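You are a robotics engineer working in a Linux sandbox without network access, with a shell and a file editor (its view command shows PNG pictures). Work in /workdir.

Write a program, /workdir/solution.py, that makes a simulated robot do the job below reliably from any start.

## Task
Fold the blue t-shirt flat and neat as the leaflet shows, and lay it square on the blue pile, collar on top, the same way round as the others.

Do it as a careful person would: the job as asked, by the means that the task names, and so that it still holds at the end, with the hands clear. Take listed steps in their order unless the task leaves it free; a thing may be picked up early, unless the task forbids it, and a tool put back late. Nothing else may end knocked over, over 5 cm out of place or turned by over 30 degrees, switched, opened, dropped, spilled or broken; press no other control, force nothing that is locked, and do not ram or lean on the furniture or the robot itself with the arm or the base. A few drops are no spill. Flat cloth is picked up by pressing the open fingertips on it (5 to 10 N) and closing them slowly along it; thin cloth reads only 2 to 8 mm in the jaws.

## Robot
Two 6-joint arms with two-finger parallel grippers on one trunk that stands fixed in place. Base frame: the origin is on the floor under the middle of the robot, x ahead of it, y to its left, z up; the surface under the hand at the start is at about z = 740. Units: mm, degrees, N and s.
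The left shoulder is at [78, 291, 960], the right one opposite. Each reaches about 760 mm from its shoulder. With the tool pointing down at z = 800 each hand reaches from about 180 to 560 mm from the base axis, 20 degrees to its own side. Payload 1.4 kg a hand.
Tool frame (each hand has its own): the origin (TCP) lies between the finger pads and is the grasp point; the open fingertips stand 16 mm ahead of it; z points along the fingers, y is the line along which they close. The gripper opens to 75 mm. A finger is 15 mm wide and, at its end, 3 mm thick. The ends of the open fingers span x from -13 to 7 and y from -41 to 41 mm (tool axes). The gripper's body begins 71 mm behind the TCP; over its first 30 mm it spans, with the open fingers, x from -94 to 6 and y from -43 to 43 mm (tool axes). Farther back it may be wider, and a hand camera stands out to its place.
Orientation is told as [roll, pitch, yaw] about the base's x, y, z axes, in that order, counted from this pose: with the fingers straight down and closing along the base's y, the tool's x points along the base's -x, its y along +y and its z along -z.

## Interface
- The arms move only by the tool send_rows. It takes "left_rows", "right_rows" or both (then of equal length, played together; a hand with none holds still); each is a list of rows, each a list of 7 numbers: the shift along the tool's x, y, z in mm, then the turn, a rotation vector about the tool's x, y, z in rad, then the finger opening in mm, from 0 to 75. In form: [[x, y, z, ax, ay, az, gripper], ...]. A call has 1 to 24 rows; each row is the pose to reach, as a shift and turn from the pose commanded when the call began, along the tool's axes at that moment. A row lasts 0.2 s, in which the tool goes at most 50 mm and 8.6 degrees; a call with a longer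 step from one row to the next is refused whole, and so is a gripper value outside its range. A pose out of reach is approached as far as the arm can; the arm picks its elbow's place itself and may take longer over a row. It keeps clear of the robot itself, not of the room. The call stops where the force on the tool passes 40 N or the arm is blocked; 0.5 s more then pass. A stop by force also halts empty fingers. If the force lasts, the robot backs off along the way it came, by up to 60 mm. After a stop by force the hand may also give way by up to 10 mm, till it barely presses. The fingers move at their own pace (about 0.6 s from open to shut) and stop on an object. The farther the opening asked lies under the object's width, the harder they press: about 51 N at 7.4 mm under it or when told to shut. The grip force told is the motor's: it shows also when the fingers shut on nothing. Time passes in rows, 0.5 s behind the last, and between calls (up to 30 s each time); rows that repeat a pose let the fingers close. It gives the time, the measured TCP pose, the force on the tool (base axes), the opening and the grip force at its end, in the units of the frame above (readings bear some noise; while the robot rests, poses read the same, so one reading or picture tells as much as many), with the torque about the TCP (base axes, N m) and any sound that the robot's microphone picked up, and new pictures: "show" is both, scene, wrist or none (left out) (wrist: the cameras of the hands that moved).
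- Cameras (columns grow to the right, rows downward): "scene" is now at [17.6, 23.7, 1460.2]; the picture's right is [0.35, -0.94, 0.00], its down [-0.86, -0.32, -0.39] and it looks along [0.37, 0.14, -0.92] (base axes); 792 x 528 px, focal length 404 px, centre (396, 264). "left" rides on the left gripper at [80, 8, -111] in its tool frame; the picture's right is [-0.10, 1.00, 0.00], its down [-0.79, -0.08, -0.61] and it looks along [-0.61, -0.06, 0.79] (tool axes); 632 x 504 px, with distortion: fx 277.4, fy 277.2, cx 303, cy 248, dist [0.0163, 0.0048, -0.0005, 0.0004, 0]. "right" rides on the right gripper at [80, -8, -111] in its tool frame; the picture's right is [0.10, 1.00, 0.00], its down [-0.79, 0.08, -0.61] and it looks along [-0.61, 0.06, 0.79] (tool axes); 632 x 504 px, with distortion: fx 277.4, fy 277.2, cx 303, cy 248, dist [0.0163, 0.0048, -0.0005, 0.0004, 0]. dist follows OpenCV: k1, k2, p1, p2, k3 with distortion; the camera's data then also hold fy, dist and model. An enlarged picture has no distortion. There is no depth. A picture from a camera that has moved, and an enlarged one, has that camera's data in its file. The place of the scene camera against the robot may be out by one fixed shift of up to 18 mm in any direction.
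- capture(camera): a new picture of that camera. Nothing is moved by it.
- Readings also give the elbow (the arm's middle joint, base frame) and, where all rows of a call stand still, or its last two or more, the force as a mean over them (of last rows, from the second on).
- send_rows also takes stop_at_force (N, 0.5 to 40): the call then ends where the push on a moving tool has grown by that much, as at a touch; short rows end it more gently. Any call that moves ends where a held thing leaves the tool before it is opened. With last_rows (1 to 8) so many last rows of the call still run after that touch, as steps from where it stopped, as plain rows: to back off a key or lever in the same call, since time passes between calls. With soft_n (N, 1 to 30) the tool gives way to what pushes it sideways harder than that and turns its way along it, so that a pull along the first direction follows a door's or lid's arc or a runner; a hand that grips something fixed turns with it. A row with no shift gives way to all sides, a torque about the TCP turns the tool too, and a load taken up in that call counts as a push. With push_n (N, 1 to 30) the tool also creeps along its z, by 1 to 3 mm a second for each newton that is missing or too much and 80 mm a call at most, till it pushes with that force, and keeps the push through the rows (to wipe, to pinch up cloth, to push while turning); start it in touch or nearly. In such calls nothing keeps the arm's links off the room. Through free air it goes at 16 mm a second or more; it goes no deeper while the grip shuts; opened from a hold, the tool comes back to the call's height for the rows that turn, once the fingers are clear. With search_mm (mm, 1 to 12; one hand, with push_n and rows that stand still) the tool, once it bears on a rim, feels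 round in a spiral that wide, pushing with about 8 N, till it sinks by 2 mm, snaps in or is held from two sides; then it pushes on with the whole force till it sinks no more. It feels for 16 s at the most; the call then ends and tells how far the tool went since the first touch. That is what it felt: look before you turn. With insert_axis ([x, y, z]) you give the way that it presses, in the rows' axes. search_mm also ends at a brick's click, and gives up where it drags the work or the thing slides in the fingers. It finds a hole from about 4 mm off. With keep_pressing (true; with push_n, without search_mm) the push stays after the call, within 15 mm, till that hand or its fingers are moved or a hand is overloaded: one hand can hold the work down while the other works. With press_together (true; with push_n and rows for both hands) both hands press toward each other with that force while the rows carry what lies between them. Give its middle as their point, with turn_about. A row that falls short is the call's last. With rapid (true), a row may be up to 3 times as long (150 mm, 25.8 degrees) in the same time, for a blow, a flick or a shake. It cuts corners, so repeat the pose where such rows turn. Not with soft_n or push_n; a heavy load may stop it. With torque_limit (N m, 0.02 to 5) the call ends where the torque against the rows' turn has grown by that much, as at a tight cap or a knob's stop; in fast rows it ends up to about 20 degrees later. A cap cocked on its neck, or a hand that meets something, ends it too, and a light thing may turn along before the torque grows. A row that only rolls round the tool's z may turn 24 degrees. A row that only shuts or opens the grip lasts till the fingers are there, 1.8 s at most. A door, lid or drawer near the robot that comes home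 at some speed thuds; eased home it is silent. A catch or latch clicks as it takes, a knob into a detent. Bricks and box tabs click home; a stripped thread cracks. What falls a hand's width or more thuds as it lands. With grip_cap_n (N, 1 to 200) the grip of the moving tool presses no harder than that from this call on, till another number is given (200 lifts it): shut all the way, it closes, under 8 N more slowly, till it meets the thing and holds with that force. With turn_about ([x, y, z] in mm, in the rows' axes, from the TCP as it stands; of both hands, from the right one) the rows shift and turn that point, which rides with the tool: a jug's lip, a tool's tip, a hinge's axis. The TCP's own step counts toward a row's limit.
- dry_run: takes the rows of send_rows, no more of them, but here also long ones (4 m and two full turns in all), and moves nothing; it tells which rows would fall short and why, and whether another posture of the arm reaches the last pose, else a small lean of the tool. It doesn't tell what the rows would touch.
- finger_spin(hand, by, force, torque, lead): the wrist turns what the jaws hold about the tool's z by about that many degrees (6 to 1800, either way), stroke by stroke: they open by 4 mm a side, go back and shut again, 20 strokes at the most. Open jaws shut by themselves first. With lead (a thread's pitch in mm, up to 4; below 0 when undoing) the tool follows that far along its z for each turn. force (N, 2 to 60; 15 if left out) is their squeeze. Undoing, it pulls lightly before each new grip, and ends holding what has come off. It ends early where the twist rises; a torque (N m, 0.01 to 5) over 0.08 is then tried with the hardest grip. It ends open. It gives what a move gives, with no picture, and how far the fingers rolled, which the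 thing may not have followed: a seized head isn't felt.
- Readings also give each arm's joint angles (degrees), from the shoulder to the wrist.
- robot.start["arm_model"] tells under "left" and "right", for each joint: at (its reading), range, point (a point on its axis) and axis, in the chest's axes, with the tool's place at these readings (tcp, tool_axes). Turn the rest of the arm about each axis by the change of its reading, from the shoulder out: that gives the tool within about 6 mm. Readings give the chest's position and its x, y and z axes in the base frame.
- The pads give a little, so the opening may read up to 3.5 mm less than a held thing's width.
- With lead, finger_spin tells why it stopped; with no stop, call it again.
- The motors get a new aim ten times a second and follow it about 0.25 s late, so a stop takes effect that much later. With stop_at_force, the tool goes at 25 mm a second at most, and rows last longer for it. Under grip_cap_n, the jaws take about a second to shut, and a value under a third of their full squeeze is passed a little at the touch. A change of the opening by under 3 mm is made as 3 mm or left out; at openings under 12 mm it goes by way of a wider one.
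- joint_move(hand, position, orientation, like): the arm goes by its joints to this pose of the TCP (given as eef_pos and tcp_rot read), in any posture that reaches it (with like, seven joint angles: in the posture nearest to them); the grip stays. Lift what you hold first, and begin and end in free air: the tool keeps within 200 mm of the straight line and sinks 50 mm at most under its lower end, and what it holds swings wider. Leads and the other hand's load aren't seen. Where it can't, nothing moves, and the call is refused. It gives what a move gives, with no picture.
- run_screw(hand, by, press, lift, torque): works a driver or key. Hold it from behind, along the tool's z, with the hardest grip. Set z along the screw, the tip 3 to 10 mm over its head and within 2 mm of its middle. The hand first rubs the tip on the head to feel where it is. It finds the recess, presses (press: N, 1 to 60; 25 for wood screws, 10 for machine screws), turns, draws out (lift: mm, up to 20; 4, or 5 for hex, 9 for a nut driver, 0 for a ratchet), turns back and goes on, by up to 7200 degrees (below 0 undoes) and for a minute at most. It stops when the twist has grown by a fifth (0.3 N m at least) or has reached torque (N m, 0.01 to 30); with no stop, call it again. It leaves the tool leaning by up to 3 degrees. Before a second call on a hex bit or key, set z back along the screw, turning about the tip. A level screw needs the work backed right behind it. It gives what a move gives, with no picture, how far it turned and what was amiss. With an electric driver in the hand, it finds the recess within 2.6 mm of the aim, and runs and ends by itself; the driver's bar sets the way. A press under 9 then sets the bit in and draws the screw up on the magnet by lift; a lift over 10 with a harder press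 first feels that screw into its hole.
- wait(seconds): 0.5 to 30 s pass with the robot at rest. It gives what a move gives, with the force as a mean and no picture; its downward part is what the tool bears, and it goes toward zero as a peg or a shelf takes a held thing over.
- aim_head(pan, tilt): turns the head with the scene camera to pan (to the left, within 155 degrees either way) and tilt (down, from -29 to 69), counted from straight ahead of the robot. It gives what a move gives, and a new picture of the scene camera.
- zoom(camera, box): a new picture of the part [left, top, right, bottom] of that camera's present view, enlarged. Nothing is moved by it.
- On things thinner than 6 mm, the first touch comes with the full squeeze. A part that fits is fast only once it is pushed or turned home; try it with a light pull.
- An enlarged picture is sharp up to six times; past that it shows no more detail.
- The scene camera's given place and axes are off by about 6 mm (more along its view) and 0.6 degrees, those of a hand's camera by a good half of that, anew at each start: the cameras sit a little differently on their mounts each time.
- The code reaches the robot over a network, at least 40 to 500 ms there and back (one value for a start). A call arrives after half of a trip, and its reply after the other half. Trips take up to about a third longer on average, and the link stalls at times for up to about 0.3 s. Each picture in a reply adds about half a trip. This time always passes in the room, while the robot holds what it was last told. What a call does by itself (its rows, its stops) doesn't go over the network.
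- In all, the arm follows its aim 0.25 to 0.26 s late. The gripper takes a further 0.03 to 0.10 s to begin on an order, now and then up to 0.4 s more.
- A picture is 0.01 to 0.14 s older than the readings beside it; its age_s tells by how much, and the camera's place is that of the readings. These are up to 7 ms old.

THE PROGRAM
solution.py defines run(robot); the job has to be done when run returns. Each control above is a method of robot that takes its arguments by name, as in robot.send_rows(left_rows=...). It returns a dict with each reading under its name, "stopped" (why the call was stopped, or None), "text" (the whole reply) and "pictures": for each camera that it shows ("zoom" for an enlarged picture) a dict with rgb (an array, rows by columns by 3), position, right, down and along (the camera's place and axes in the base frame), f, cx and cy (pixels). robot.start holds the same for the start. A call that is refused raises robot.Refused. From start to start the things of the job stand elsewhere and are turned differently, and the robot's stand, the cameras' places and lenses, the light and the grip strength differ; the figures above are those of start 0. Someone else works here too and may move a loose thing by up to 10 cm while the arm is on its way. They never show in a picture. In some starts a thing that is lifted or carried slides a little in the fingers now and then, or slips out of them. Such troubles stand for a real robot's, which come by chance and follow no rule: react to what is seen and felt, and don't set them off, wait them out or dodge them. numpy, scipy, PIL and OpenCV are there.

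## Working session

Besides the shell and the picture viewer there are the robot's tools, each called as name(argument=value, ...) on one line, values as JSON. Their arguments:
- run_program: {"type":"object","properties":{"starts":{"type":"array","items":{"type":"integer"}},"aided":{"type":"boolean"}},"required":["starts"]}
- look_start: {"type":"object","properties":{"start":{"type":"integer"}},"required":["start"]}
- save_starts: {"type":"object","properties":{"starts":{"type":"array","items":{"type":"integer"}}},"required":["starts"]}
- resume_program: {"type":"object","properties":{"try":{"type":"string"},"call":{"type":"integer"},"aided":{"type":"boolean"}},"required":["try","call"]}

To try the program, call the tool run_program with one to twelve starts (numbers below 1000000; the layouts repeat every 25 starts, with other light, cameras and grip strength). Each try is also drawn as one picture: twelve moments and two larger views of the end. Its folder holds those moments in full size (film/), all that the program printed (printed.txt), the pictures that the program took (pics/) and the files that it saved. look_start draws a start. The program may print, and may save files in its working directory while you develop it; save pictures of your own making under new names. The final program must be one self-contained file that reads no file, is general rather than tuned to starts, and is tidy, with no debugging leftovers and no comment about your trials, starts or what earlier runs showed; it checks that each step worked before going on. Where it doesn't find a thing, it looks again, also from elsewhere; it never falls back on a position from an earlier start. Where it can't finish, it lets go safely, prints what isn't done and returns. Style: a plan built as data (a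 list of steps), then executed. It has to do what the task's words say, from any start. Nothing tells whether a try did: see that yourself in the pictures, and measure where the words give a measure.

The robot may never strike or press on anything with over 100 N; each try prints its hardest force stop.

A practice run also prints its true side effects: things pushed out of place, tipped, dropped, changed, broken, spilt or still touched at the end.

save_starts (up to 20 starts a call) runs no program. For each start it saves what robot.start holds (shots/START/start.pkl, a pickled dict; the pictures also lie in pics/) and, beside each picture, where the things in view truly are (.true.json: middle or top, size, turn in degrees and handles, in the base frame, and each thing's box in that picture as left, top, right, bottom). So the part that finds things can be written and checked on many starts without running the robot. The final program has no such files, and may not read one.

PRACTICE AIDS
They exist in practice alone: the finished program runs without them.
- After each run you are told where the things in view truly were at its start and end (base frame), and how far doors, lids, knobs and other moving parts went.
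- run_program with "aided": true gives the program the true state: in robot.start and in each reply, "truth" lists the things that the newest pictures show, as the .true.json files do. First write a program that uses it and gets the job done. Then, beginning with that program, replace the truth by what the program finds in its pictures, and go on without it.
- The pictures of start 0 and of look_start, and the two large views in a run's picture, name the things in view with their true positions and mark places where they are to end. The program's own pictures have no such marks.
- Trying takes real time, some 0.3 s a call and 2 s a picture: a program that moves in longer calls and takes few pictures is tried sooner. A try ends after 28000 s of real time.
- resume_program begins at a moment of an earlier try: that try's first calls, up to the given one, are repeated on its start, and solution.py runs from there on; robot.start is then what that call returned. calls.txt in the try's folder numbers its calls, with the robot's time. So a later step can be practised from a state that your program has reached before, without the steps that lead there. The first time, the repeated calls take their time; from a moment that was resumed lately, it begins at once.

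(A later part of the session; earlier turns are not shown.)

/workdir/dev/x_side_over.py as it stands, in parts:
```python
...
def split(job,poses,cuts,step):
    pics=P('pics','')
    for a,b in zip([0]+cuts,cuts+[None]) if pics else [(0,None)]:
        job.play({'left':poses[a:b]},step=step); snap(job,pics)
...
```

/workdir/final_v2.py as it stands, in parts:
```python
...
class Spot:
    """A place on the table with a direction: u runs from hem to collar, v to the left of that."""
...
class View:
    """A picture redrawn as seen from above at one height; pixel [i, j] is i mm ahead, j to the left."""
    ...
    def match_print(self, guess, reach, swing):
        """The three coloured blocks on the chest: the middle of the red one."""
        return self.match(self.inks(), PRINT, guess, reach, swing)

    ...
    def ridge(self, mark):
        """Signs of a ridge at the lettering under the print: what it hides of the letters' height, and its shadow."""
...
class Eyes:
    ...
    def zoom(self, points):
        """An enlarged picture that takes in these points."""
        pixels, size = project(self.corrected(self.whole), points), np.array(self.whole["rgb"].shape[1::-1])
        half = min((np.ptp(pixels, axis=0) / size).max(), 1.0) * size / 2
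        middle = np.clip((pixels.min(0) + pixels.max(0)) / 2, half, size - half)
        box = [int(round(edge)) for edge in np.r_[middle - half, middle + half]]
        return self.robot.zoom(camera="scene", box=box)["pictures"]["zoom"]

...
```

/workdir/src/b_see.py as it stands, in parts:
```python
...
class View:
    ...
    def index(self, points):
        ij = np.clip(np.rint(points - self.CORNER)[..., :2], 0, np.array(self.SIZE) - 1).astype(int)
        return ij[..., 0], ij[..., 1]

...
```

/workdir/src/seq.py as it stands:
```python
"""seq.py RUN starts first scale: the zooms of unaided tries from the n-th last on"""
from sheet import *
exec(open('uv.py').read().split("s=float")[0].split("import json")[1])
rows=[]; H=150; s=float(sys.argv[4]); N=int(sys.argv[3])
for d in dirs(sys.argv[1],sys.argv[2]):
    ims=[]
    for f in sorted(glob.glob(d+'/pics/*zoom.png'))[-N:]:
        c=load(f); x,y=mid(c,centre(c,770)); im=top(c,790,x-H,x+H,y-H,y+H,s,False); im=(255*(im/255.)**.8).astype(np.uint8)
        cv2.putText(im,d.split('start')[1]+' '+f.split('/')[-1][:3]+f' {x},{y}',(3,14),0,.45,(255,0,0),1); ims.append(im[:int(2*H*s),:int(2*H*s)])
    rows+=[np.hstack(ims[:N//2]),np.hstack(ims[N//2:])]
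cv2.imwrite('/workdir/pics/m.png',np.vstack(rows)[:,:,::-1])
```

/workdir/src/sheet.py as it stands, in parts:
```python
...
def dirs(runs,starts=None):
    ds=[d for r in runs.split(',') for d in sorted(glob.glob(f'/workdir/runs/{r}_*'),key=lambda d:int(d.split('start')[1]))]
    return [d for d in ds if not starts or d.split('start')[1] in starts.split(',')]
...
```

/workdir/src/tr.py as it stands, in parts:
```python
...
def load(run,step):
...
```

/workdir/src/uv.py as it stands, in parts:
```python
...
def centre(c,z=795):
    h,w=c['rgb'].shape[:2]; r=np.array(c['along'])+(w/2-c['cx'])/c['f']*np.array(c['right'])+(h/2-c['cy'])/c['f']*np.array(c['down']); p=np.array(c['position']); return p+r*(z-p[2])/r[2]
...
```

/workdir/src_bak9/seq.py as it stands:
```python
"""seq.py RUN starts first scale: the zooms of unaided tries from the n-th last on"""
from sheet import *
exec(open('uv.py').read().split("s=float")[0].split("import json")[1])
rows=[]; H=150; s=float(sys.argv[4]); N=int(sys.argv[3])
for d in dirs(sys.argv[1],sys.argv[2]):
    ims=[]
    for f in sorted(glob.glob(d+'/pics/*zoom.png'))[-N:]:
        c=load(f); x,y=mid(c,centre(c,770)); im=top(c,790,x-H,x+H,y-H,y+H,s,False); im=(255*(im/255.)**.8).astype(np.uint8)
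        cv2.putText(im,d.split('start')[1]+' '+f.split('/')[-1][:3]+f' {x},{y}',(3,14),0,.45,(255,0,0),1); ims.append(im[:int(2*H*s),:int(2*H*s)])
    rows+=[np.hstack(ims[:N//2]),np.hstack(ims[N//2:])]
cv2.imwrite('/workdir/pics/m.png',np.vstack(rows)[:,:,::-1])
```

View /workdir/pics/m.png

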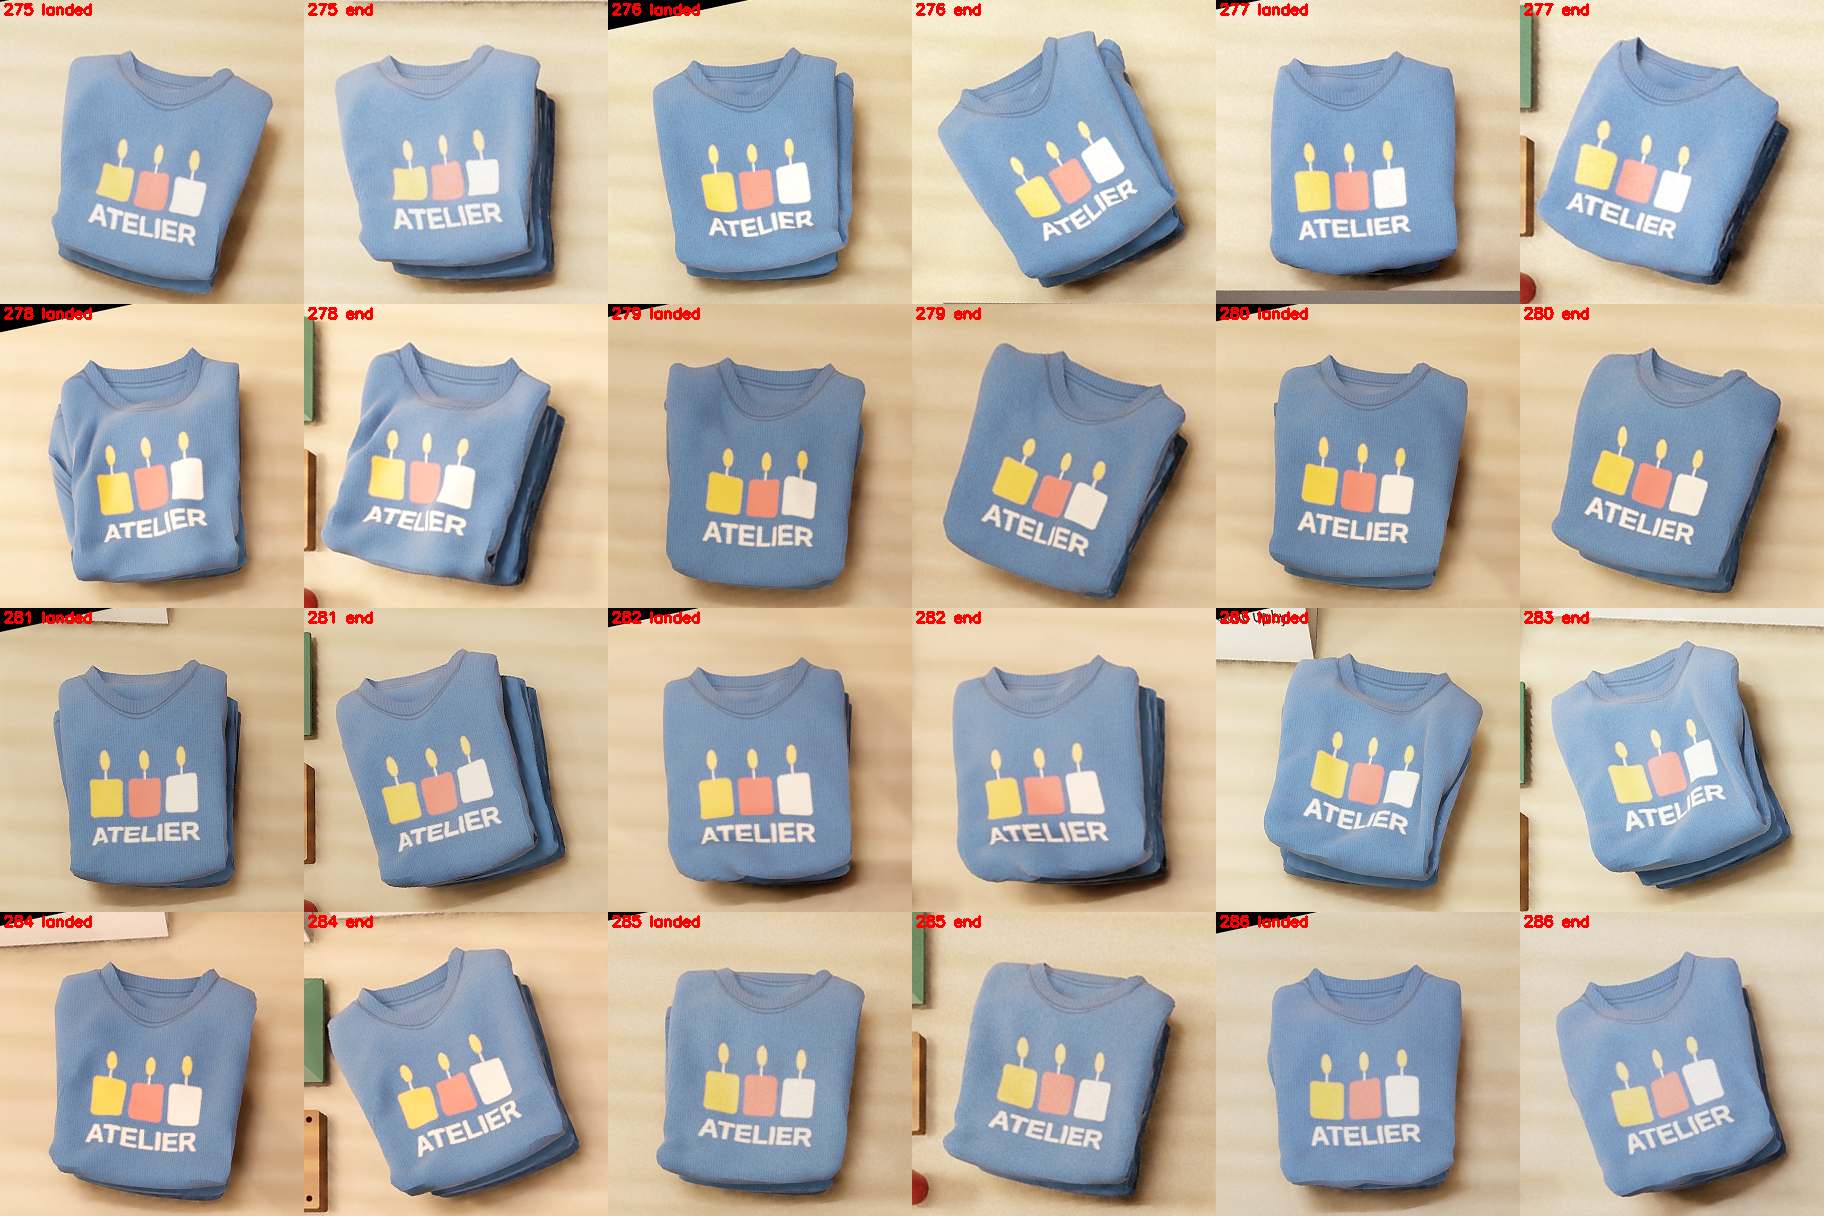

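```bash
cd /workdir/src; cat rel.py; python3 rel.py <<'E'
276 328 351 371 448 455 316 429 413 329 357 -64
277 351 432 454 439 427 358 469 410 363 434 -111
278 358 439 452 509 418 398 480 417 372 430 -101
279 441 302 541 342 510 215 550 255 451 302 -109
280 423 342 516 356 493 274 536 311 427 344 -102
281 368 429 443 493 459 409 484 459 381 420 -76
282 340 455 407 528 439 381 456 465 356 448 -87
284 418 432 481 539 530 413 527 476 429 429 -69
285 383 331 467 372 452 231 501 303 388 333 -99
286 325 390 376 464 422 360 443 421 341 391 -73
E
python3 seq.py 061 276,278,283 24 0.5
```

```text
import numpy as np,sys
# start, middle, hem1, hem2, neck, pile(x,y,turn)
for l in sys.stdin:
    k,*v=l.split(); v=np.array(v,float); p=v[-3:-1]; a=np.radians(v[-1]+90); M=np.array([[np.cos(a),np.sin(a)],[-np.sin(a),np.cos(a)]]); q=((v[:-3].reshape(-1,2)-p)@M.T).round().astype(int)
    print(k,'middle',q[0],'hem corners',q[1],q[2],'neck',q[3])
276 middle [-4 -5] hem corners [78 63] [ 95 -92] neck [114   6]
277 middle [-10  -6] hem corners [83 37] [ 87 -48] neck [108  16]
278 middle [-15   6] hem corners [63 93] [ 51 -23] neck [108   8]
279 middle [-9 -3] hem corners [72 67] [ 84 -63] neck [109 -12]
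280 middle [-3 -3] hem corners [85 30] [ 79 -55] neck [113 -10]
281 middle [-10  12] hem corners [78 56] [ 73 -30] neck [109  13]
282 middle [-16   8] hem corners [55 77] [ 79 -71] neck [101  12]
284 middle [-9  7] hem corners [88 84] [ 89 -51] neck [108   9]
285 middle [-5 -3] hem corners [72 51] [ 79 -91] neck [116 -12]
286 middle [-16   4] hem corners [55 60] [ 68 -53] neck [106  -1]
```

View /workdir/pics/m.png

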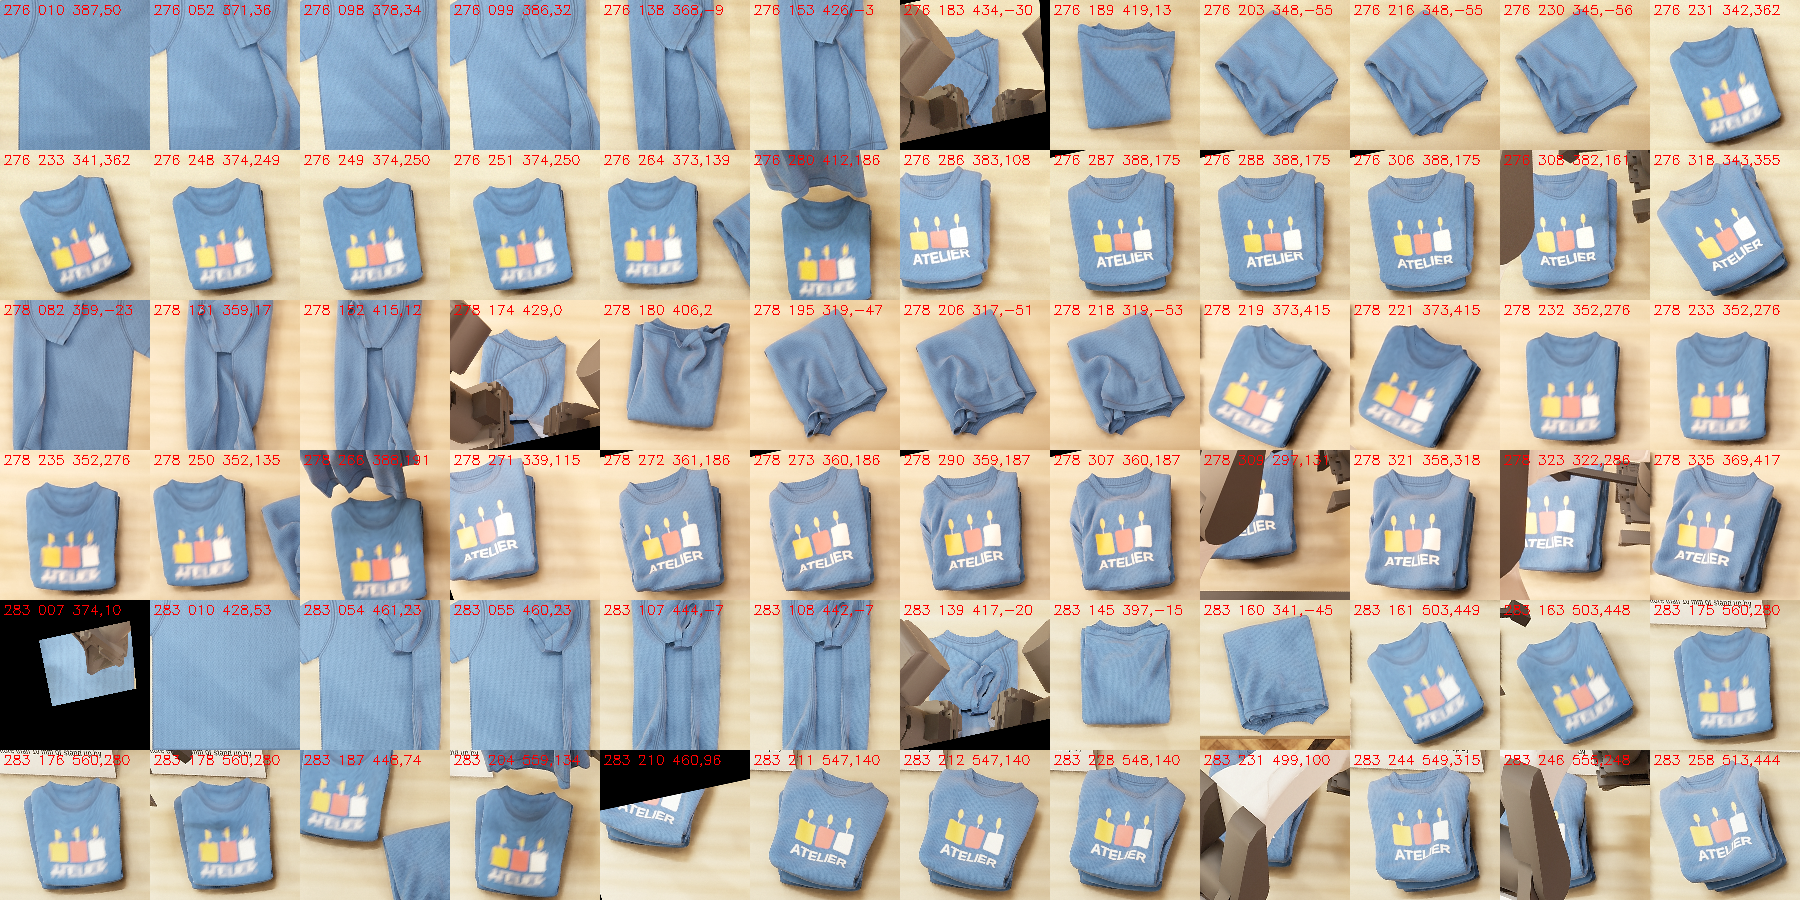

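View /workdir/runs/061_start278/film.png

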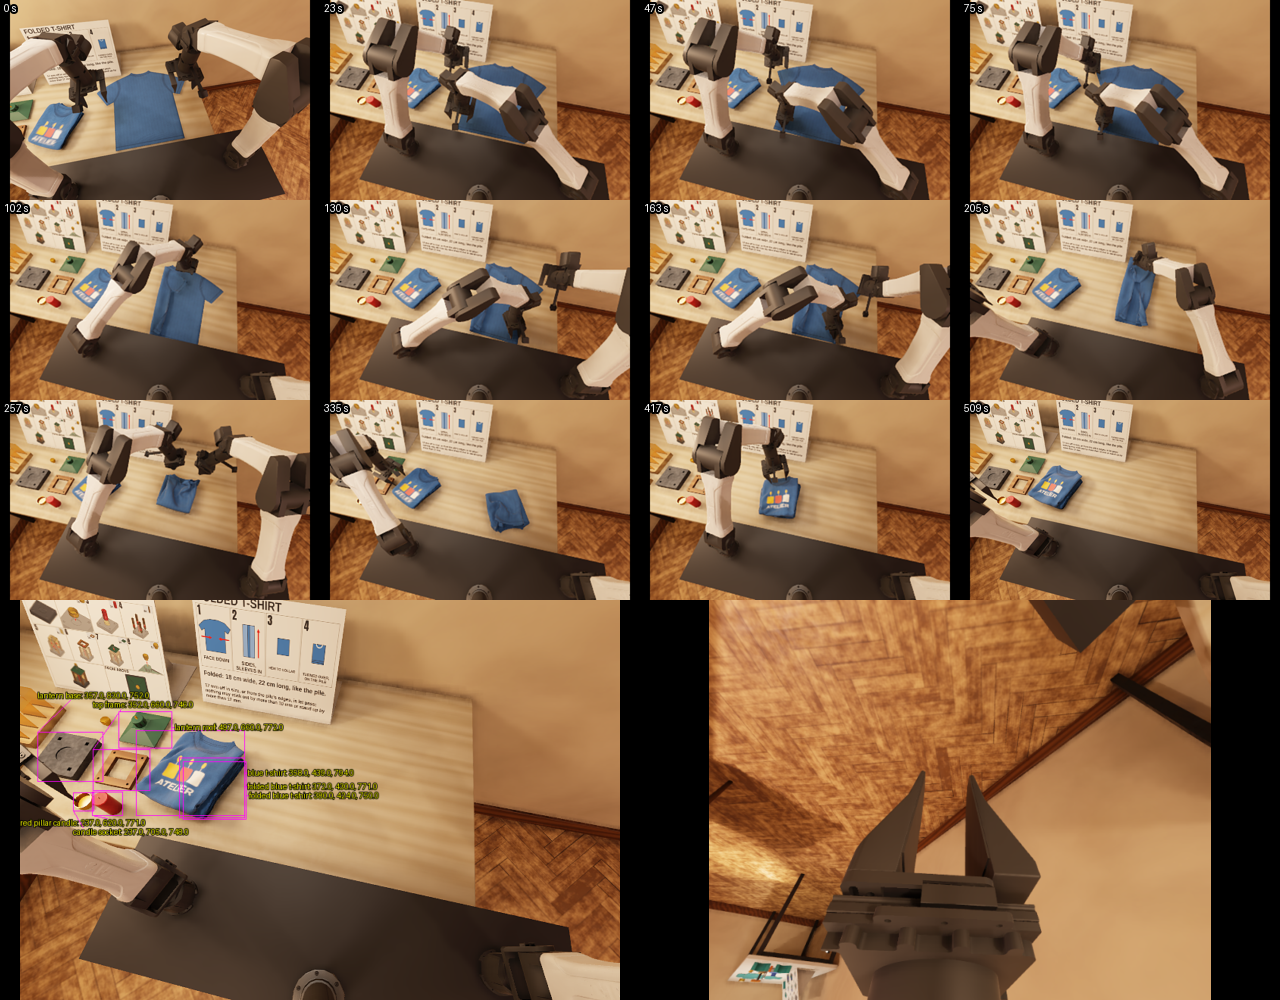

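```bash
cd /workdir/runs; ls 061_start276 061_start276/film; head -c 600 061_start276/calls.txt; echo; wc 061_start276/calls.txt; ls 061_start276/pics | grep png | tr '\n' ' '; for f in 061_start276/*.txt; do wc $f; done
```

```text
061_start276:
calls.txt
film
film.png
pics
printed.txt
solution.py

061_start276/film:
00_0s.png
01_22s.png
02_45s.png
03_72s.png
04_95s.png
05_123s.png
06_155s.png
07_194s.png
08_244s.png
09_305s.png
10_380s.png
11_452s.png
1 3.2 s send_rows
2 4.7 s aim_head
3 5.0 s zoom
4 10.8 s send_rows
5 11.1 s zoom
6 11.6 s zoom
7 16.7 s send_rows
8 17.0 s zoom
9 22.2 s send_rows
10 23.6 s send_rows
11 25.1 s send_rows
12 26.1 s send_rows
13 27.1 s send_rows
14 28.1 s send_rows
15 29.1 s send_rows
16 30.1 s send_rows
17 32.7 s send_rows
18 33.9 s send_rows
19 35.1 s send_rows
20 36.6 s send_rows
21 37.7 s send_rows
22 38.7 s send_rows
23 39.6 s send_rows
24 40.6 s send_rows
25 41.6 s send_rows
26 44.3 s send_rows
27 45.4 s send_rows
28 47.0 s send_rows
29 48.0 s send_rows
30 48.9 s send_rows
31 49.9 s send_rows
32 50.9 s sen
 276 1104 5765 061_start276/calls.txt
000_left.png 000_right.png 000_scene.png 002_scene.png 003_zoom.png 006_zoom.png 007_zoom.png 010_zoom.png 013_left.png 024_left.png 033_right.png 052_zoom.png 055_left.png 067_left.png 079_left.png 098_zoom.png 099_zoom.png 101_right.png 110_left.png 138_zoom.png 153_zoom.png 155_left.png 155_right.png 183_zoom.png 189_zoom.png 203_zoom.png 216_zoom.png 230_zoom.png 231_zoom.png 233_zoom.png 248_zoom.png 249_zoom.png 251_zoom.png 264_zoom.png 266_left.png 266_right.png 280_zoom.png 286_zoom.png 287_zoom.png 288_zoom.png 306_zoom.png 308_zoom.png 318_zoom.png  276 1104 5765 061_start276/calls.txt
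 1  9 42 061_start276/printed.txt
```

```bash
cd /workdir/src; python3 - <<'E'
from sheet import *
ims=[]
for k,fs in (('276',(10,52,98,138,153,189,203,216,230)),('278',(10,82,131,152,180,195,206,218,272))):
    for n in fs:
        f=glob.glob(f'/workdir/runs/061_start{k}/pics/{n:03d}_zoom.png')
        if not f: ims.append(ims[-1]*0); continue
        c=load(f[0]); 
        if n<160: im=top(c,745,150,690,-270,270,0.66,False)
        elif n<260: im=top(c,760,190,550,-210,150,0.99,False)
        else: im=top(c,790,190,550,0,360,0.99,False)
        im=(255*(im/255.)**.8).astype(np.uint8)[:355,:355].copy(); cv2.putText(im,f'{k} {n}',(3,14),0,.5,(255,0,0),2); ims.append(im)
    ims.append(ims[-1]*0)
cv2.imwrite('/workdir/pics/m.png',np.vstack([np.hstack(ims[i:i+5]) for i in range(0,len(ims),5)])[:,:,::-1])
E
```

```text
(no output)
```

View /workdir/pics/m.png

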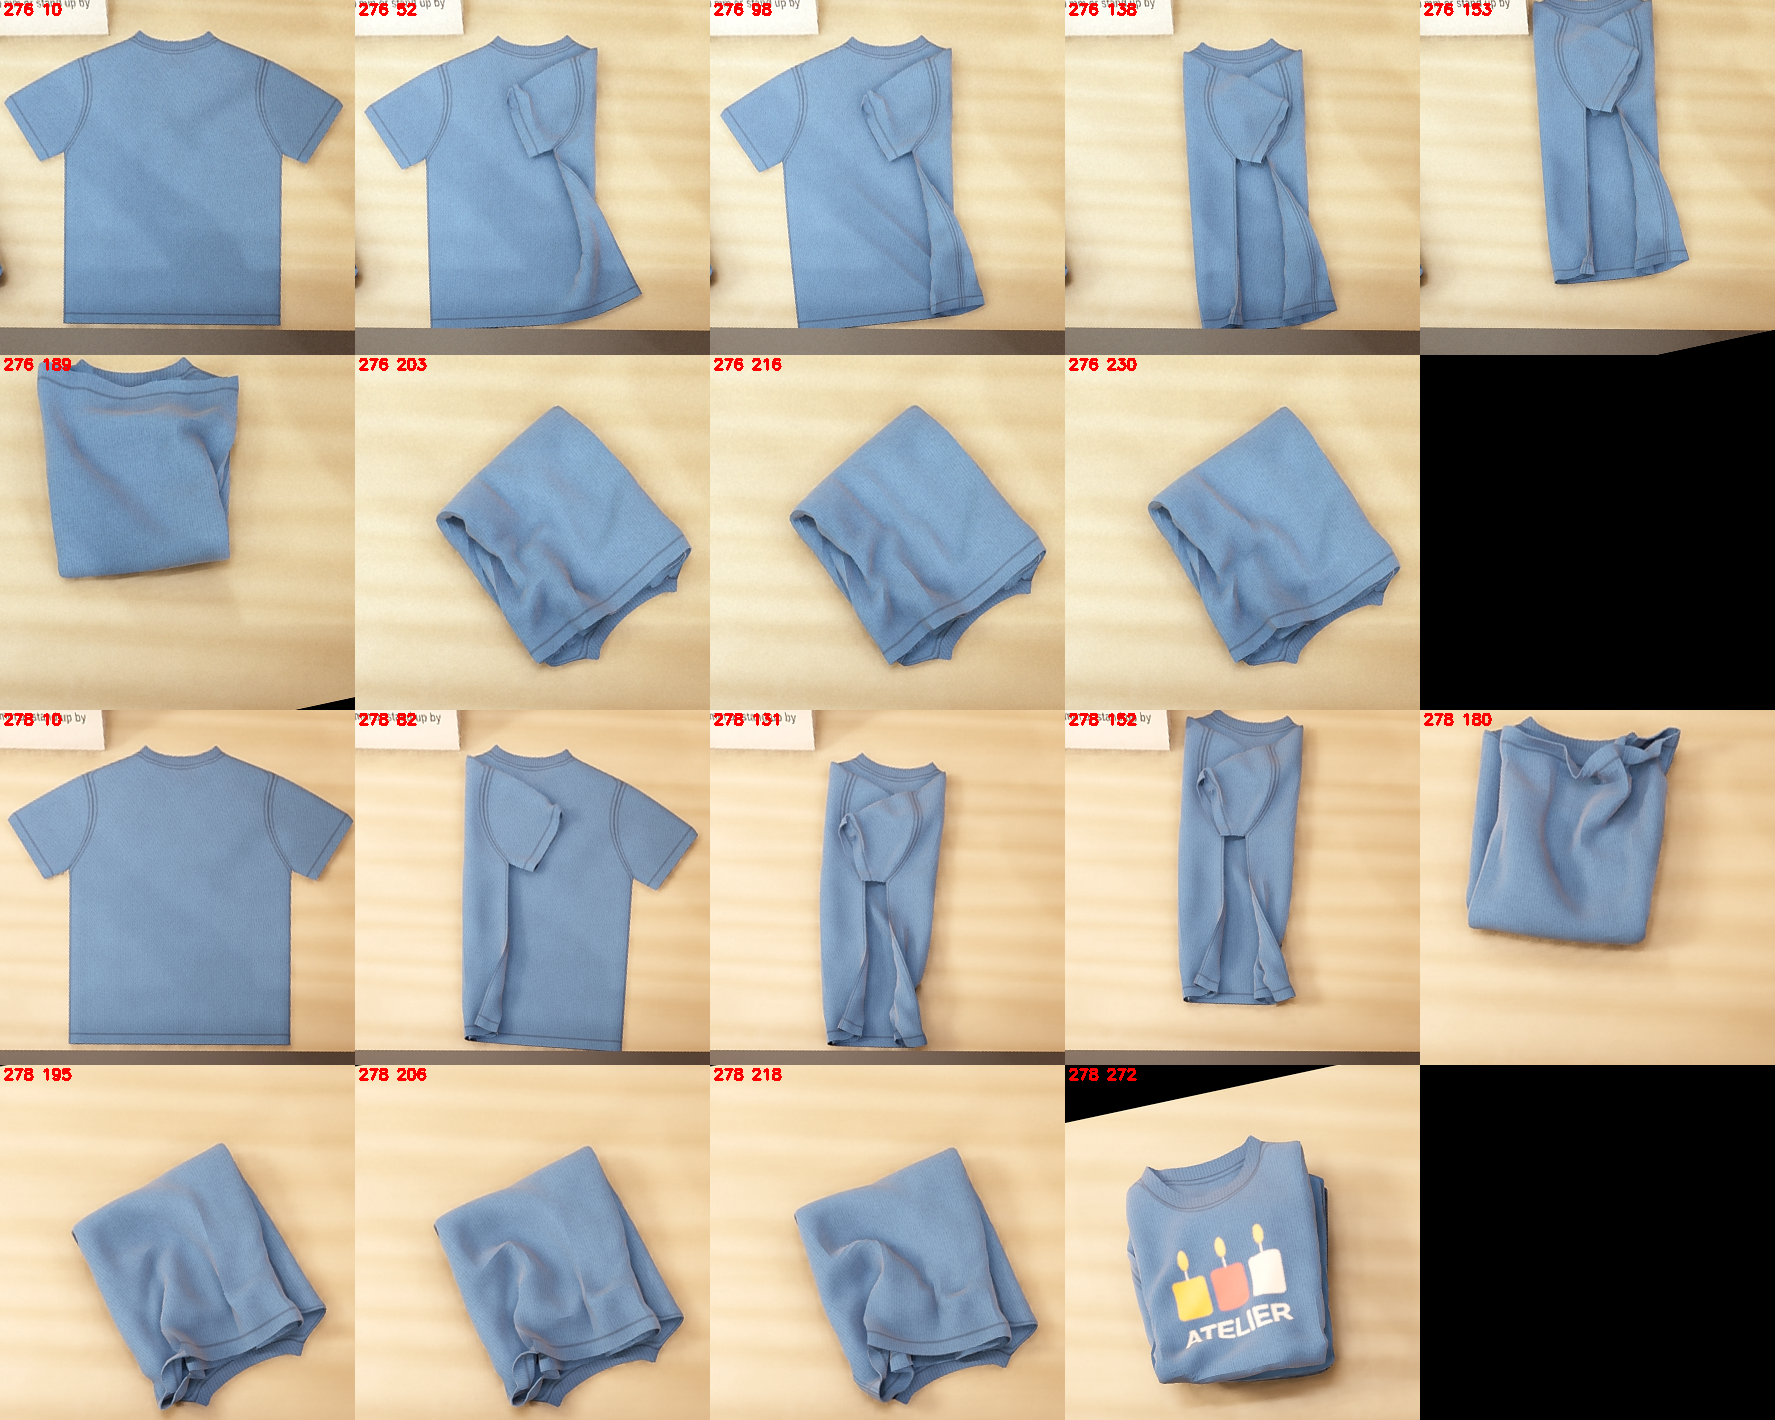

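```bash
cd /workdir/src; cat > st.py <<'E'
from sheet import *
exec(open('uv.py').read().split("s=float")[0].split("import json")[1])
G={}; exec(open('/workdir/final_v2.py').read(),G); View,Spot=G['View'],G['Spot']
for d in dirs(sys.argv[1]):
    fs=sorted(glob.glob(d+'/pics/*zoom.png'))[-12:]; out=[]
    cs=[(f,load(f)) for f in fs]; near=[(f,c) for f,c in cs if 60<centre(c)[1]<240]; fmax=max(c['f'] for f,c in near)
    for f,c in near:
        if c['f']<0.93*fmax: continue
        c={a:np.asarray(b) for a,b in c.items()}; v=View(c,66); m,s=v.match_print(Spot(centre(c,806),0),110,40)
        out.append(f"{f.split('/')[-1][:3]}: ridge {v.ridge(m):.1f} at {m.point[:2].round()} {m.angle:.0f}")
    print(d[-3:],' | '.join(out))
E
python3 st.py 061; python3 - <<'E'
from sheet import *
ims=[]
for k in ('283','276','278','275','282','285'):
    fs=sorted(glob.glob(f'/workdir/runs/061_start{k}/pics/*zoom.png')); im=cv2.imread(fs[-1]); h,w=im.shape[:2]; im=cv2.resize(im[h//2-170:h//2+170,w//2-170:w//2+170],(600,600),interpolation=cv2.INTER_CUBIC); cv2.putText(im,k,(3,24),0,.9,(0,0,255),2); ims.append(im)
cv2.imwrite('/workdir/pics/m.png',np.vstack([np.hstack(ims[i:i+3]) for i in range(0,len(ims),3)]))
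E
```

```text
275 162: ridge -1.0 at [460. 171.] -11 | 163: ridge -1.0 at [460. 171.] -11 | 164: ridge -1.0 at [460. 171.] -11
276 287: ridge 3.3 at [347. 177.] 5 | 288: ridge 3.2 at [347. 177.] 5 | 306: ridge 4.4 at [344. 176.] 7
277 182: ridge 1.0 at [265. 172.] 3 | 183: ridge 2.0 at [265. 172.] 3 | 184: ridge 2.0 at [265. 172.] 3
278 272: ridge 5.3 at [320. 188.] 19 | 273: ridge 5.3 at [320. 188.] 19 | 290: ridge 2.9 at [323. 186.] 13 | 307: ridge 1.9 at [323. 184.] 10
279 154: ridge -1.0 at [388. 175.] -5 | 155: ridge -1.0 at [388. 175.] -5 | 171: ridge -1.0 at [389. 179.] -4
280 158: ridge -1.0 at [373. 167.] -8 | 159: ridge -0.9 at [373. 167.] -8 | 160: ridge -0.9 at [373. 167.] -8
281 195: ridge 3.0 at [381. 189.] 4 | 196: ridge 3.0 at [381. 189.] 4 | 197: ridge 3.0 at [381. 189.] 4
282 184: ridge 3.5 at [329. 182.] 4 | 185: ridge 3.5 at [329. 182.] 4 | 186: ridge 3.6 at [329. 183.] 4
283 211: ridge 4.4 at [510. 139.] -16 | 212: ridge 4.4 at [510. 139.] -16 | 228: ridge 3.6 at [516. 140.] -10
284 209: ridge -1.0 at [424. 186.] -6 | 210: ridge -1.0 at [424. 186.] -6 | 211: ridge -1.0 at [424. 186.] -6
285 167: ridge 0.1 at [351. 164.] -5 | 168: ridge 0.0 at [351. 164.] -5 | 169: ridge 0.1 at [351. 164.] -5
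286 248: ridge 2.2 at [351. 176.] 2 | 249: ridge 2.2 at [351. 176.] 2 | 250: ridge 2.1 at [351. 176.] 2
```

View /workdir/pics/m.png

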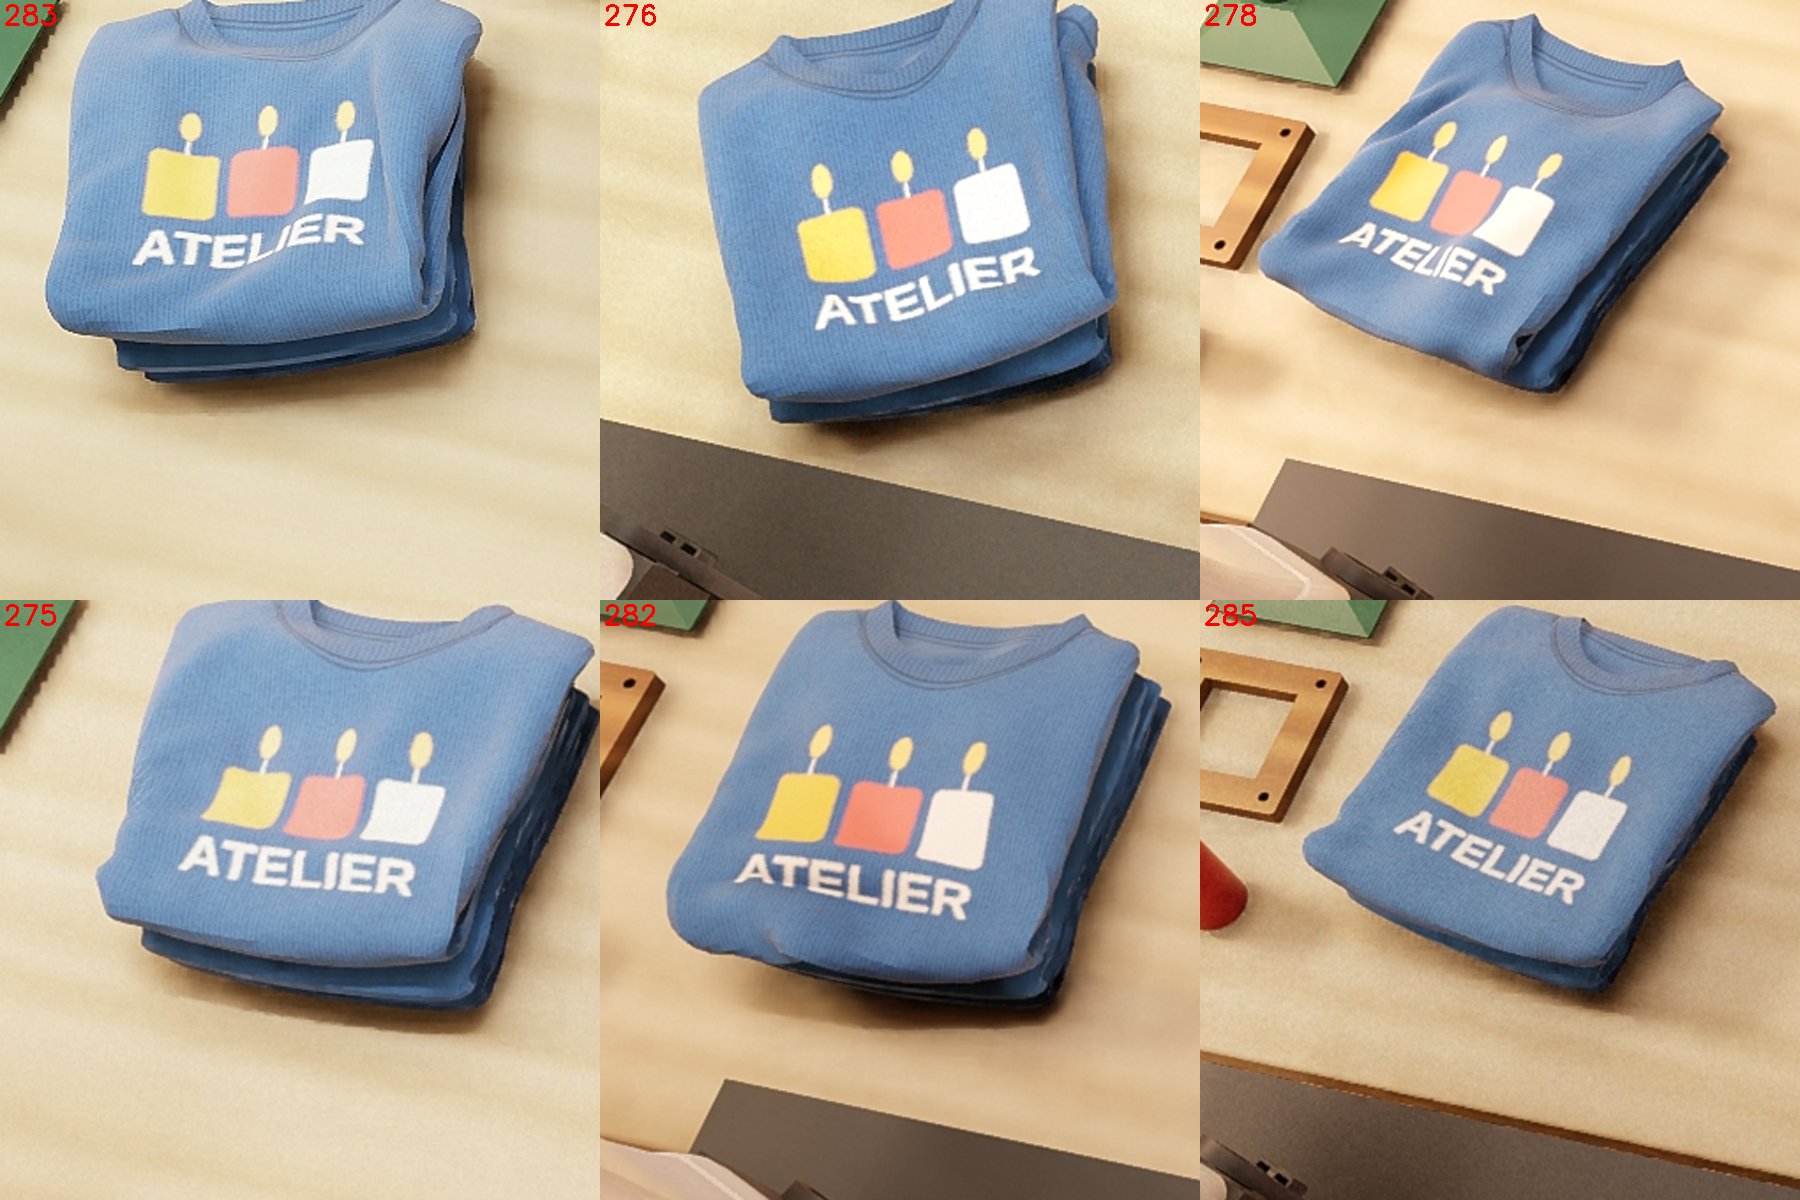

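```bash
cd /workdir/runs; python3 - <<'E'
import glob,re
for k in ('276','278'):
    L=[l.split() for l in open(f'061_start{k}/calls.txt')]
    t0=0; s=''
    for n,t,_,what in L:
        t=float(t); s+=(f' {t-t0:.1f}' if what=='send_rows' else f' [{what} {n}]\n'); t0=t
    print(k); print('\n'.join(s.split('\n')[11:18]))
E
python3 - <<'E'
import glob,re
for d in sorted(glob.glob('/workdir/runs/0[45]*_*')):
    try: L=open(d+'/log.txt').read()
    except: continue
    if 'STEP 7 turn the packet round' not in L: continue
    pre=L.split('STEP 7 turn')[0]; seg=L.split('STEP 7 turn')[1].split('STEP 8')[0]
    a=re.findall(r'packet Spot\(\(\S+?\),(\S+?)\)',pre); a0=float(a[-1]) if a else 0
    out=[]
    for part in seg.split('twirl ')[1:]:
        h,by=part.split()[:2]; first=part.split()[3]; T=re.findall(r'aim \[(.*?)\] err \[(.*?)\] ori \[(.*?)\] F \[(.*?)\]',part)
        a=re.findall(r'packet Spot\(\(\S+?\),(\S+?)\)',part)
        if not a: continue
        a1=float(a[0]); got=(a1-a0-float(by)+180)%360-180; a0=a1
        z=[float(t[0].split()[2]) for t in T]; F=[float(t[3].split(',')[2]) for t in T]; i=z.index(min(z)); j=len(z)-1-z[::-1].index(min(z))
        out.append(f"{h[0]} by {float(by):.0f} lag {-got*(1 if float(by)>0 else -1):.0f} z {z[i]:.0f} F {F[i:j+1]}")
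    print(d[-12:],' | '.join(out))
E
```

```text
276
 4.4 7.0 1.6 5.1 [zoom 157]
 5.8 1.8 1.1 1.0 1.0 0.9 1.0 5.6 1.7 1.6 3.4 [zoom 169]
 3.8 1.0 1.2 0.9 1.0 1.1 0.9 2.4 1.6 3.4 1.0 [zoom 181]
 4.1 1.0 1.1 1.0 0.9 1.0 1.0 0.9 1.1 2.4 1.6 3.6 [zoom 194]
 [zoom 195]
 2.5 [zoom 197]
 1.9 1.0 1.0 0.9 1.0 1.0 1.0 0.9 1.0 3.0 0.9 2.0 2.3 [zoom 211]
278
 6.0 1.7 1.3 1.0 1.1 1.1 1.1 1.2 5.7 1.6 1.8 3.5 [zoom 161]
 3.9 1.3 1.1 1.1 1.1 1.1 2.4 1.6 3.5 [zoom 171]
 4.0 1.4 1.0 1.2 1.1 1.0 1.1 2.2 1.6 3.8 [zoom 182]
 [zoom 183]
 2.8 [zoom 185]
 2.1 1.0 1.1 1.1 1.1 3.7 1.1 2.0 2.2 [zoom 195]
 [zoom 196]
040_start102 r by 189 lag 13 z 749 F [5.5, 3.3, 4.0]
040_start103 r by 190 lag -24 z 745 F [5.1, 9.2, 8.7] | r by -52 lag 25 z 749 F [5.0, 5.3]
040_start104 
040_start107 r by -194 lag 11 z 747 F [7.1, 5.0, 5.9]
040_start108 r by -194 lag 34 z 746 F [5.3, 3.6, 1.4] | r by -25 lag 8 z 745 F [6.7, 5.2]
040_start112 r by -193 lag 17 z 742 F [6.3, 7.3, 9.9]
040_start113 r by -192 lag 22 z 744 F [7.3, 8.6, 5.4]
040_start115 
040_start117 r by -187 lag 7 z 746 F [6.6, 4.8, 4.6]
040_start119 
040_start120 r by -194 lag 17 z 748 F [7.1, 3.7, 2.9]
040_start122 r by -194 lag 21 z 747 F [5.7, 2.6, 3.1]
041_start127 r by -195 lag 11 z 747 F [7.6, 5.6, 3.4]
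041_start128 l by 187 lag 18 z 746 F [8.9, 5.7, 4.7]
041_start129 r by -192 lag 7 z 745 F [8.0, 9.7, 7.5]
041_start132 l by 194 lag 29 z 744 F [8.8, 10.8, 11.5]
041_start133 r by -194 lag 37 z 740 F [9.0, 13.4, 12.7] | r by -29 lag 15 z 742 F [9.2, 9.4]
041_start137 r by -195 lag 13 z 743 F [6.8, 6.8, 7.1]
041_start140 r by -192 lag 42 z 746 F [8.6, 6.0, 6.8] | r by -36 lag 28 z 743 F [9.1, 11.1] | r by -25 lag 23 z 743 F [9.1, 11.2]
041_start142 r by -193 lag 12 z 751 F [8.0, 3.8, 3.9]
041_start144 r by -194 lag 30 z 749 F [7.9, 3.8, 3.4]
041_start145 r by -193 lag 13 z 743 F [8.3, 13.6, 13.1]
041_start148 l by 195 lag 18 z 743 F [9.2, 13.1, 12.3]
041_start149 r by -192 lag 6 z 746 F [9.3, 4.3, 3.5]
043_start150 l by 190 lag 32 z 746 F [10.1, 19.2, 21.0] | r by 32 lag 3 z 745 F [13.0, 8.6]
043_start153 l by 190 lag 18 z 746 F [9.8, 6.1, 4.7]
043_start155 l by 192 lag 42 z 749 F [8.8, 7.9, 9.2] | r by 42 lag 1 z 745 F [11.1, 10.4]
043_start157 l by 192 lag 40 z 744 F [7.9, 10.5, 11.5] | r by 40 lag 2 z 745 F [10.0, 9.5]
043_start158 r by -194 lag 34 z 743 F [8.4, 10.2, 8.7] | r by -34 lag 9 z 744 F [11.0, 10.0]
043_start160 r by -191 lag 54 z 748 F [7.6, 6.2, 8.7] | r by -53 lag 36 z 743 F [10.5, 16.4] | r by -36 lag 23 z 742 F [13.1, 15.1]
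043_start163 l by 193 lag 34 z 745 F [7.5, 12.8, 14.3] | r by 34 lag 6 z 742 F [12.0, 11.9]
043_start164 r by -194 lag 7 z 746 F [10.3, 3.4, 2.3]
043_start165 l by 195 lag 33 z 743 F [8.6, 13.1, 10.4] | r by 33 lag 10 z 743 F [10.5, 7.1]
043_start167 r by -190 lag 10 z 748 F [7.8, 4.8, 4.1]
043_start169 r by -198 lag 25 z 749 F [8.2, 2.6, 5.4]
043_start173 r by -192 lag 14 z 747 F [8.0, 7.0, 5.5]
046_start175 l by 196 lag 37 z 744 F [7.5, 13.3, 13.7] | r by 21 lag 3 z 744 F [12.3, 10.5]
046_start177 l by 201 lag 43 z 748 F [8.6, 5.7, 9.3] | r by 28 lag 4 z 744 F [10.2, 9.3]
046_start178 r by -197 lag 77 z 740 F [9.3, 17.1, 15.8] | r by -65 lag 12 z 744 F [10.9, 18.1]
046_start182 l by 202 lag 32 z 746 F [8.6, 9.6, 10.1]
046_start183 r by -202 lag 26 z 743 F [7.5, 9.0, 7.7]
046_start185 l by 200 lag 8 z 745 F [7.9, 10.8, 9.5] | r by -22 lag 5 z 745 F [11.3, 7.9]
046_start187 r by -201 lag 32 z 743 F [8.1, 8.0, 7.4]
046_start188 l by 202 lag 29 z 748 F [8.1, 13.3, 12.9]
046_start189 r by -192 lag 25 z 748 F [10.2, 4.2, 4.6]
046_start192 r by -195 lag 16 z 746 F [8.5, 5.9, 5.5]
046_start195 r by -204 lag 15 z 744 F [7.9, 9.2, 8.5]
046_start198 l by 200 lag 12 z 741 F [8.5, 13.2, 15.4]
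047_start177 r by -201 lag 53 z 749 F [8.1, 4.8, 5.4] | r by -39 lag 12 z 744 F [10.2, 12.5]
047_start178 r by -197 lag 103 z 743 F [9.1, 16.6, 14.8] | r by -94 lag 22 z 747 F [12.3, 10.4]
047_start183 r by -203 lag 25 z 742 F [8.5, 12.7, 11.2]
047_start188 r by -198 lag 47 z 739 F [8.5, 11.4, 11.5] | r by -32 lag 4 z 741 F [10.3, 14.0]
047_start189 r by -201 lag 21 z 748 F [8.7, 4.5, 3.3]
047_start201 r by -199 lag 66 z 743 F [10.0, 11.0, 12.2] | r by -52 lag 23 z 746 F [10.6, 10.9]
047_start207 r by -201 lag 53 z 747 F [7.8, 2.6, 2.3] | r by -38 lag 5 z 744 F [10.8, 10.9]
047_start210 
047_start212 r by -202 lag 12 z 743 F [9.0, 9.1, 8.8]
047_start217 r by -196 lag 9 z 748 F [7.9, 5.6, 5.7]
047_start219 
047_start222 l by 203 lag 9 z 748 F [8.9, 6.0, 5.9] | r by -21 lag 4 z 745 F [11.2, 7.6]
051_start226 r by -195 lag 43 z 744 F [10.2, 10.6, 7.6] | r by -28 lag 21 z 744 F [11.2, 10.1]
051_start227 r by -202 lag 51 z 749 F [8.4, 3.8, 2.5] | r by -36 lag 13 z 744 F [10.5, 12.7]
051_start228 
051_start230 r by -200 lag 22 z 744 F [9.5, 7.2, 7.9]
051_start233 r by -202 lag 20 z 740 F [10.7, 15.1, 13.2]
051_start234 r by -201 lag 8 z 746 F [8.1, 7.0, 5.0] | r by 22 lag 5 z 742 F [13.0, 9.5]
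051_start235 r by -201 lag 17 z 749 F [7.5, 4.4, 3.4]
051_start238 l by 202 lag 35 z 744 F [7.4, 13.8, 12.5]
051_start240 r by -198 lag 74 z 748 F [8.9, 7.0, 6.4] | r by -61 lag 27 z 740 F [10.5, 17.1]
051_start242 r by -202 lag 9 z 748 F [8.1, 4.2, 5.2] | r by 20 lag 5 z 743 F [10.6, 8.7]
051_start244 r by -202 lag 15 z 749 F [8.7, 5.3, 5.5]
051_start249 l by 198 lag 26 z 746 F [7.9, 10.1, 10.3]
058_start250 l by 201 lag 19 z 740 F [8.4, 14.0, 14.9]
058_start251 
058_start252 r by -201 lag 27 z 748 F [7.9, 5.6, 6.2]
058_start253 r by -196 lag 53 z 741 F [7.6, 13.3, 13.9] | r by -39 lag 24 z 743 F [13.4, 15.6]
058_start254 r by -197 lag 9 z 746 F [8.5, 8.8, 8.1]
058_start255 r by -199 lag 20 z 746 F [8.2, 6.9, 7.7]
058_start256 r by -199 lag 10 z 743 F [8.4, 14.4, 14.3]
058_start257 l by 202 lag 41 z 746 F [7.7, 8.8, 9.8] | r by 24 lag 2 z 744 F [10.4, 10.6]
058_start258 r by -205 lag 32 z 742 F [7.4, 13.0, 11.2]
058_start259 r by -198 lag 21 z 744 F [8.1, 5.4, 6.1]
058_start261 r by -203 lag 10 z 743 F [7.8, 13.2, 15.2]
058_start262 r by -201 lag 13 z 746 F [8.1, 8.0, 6.0]
```

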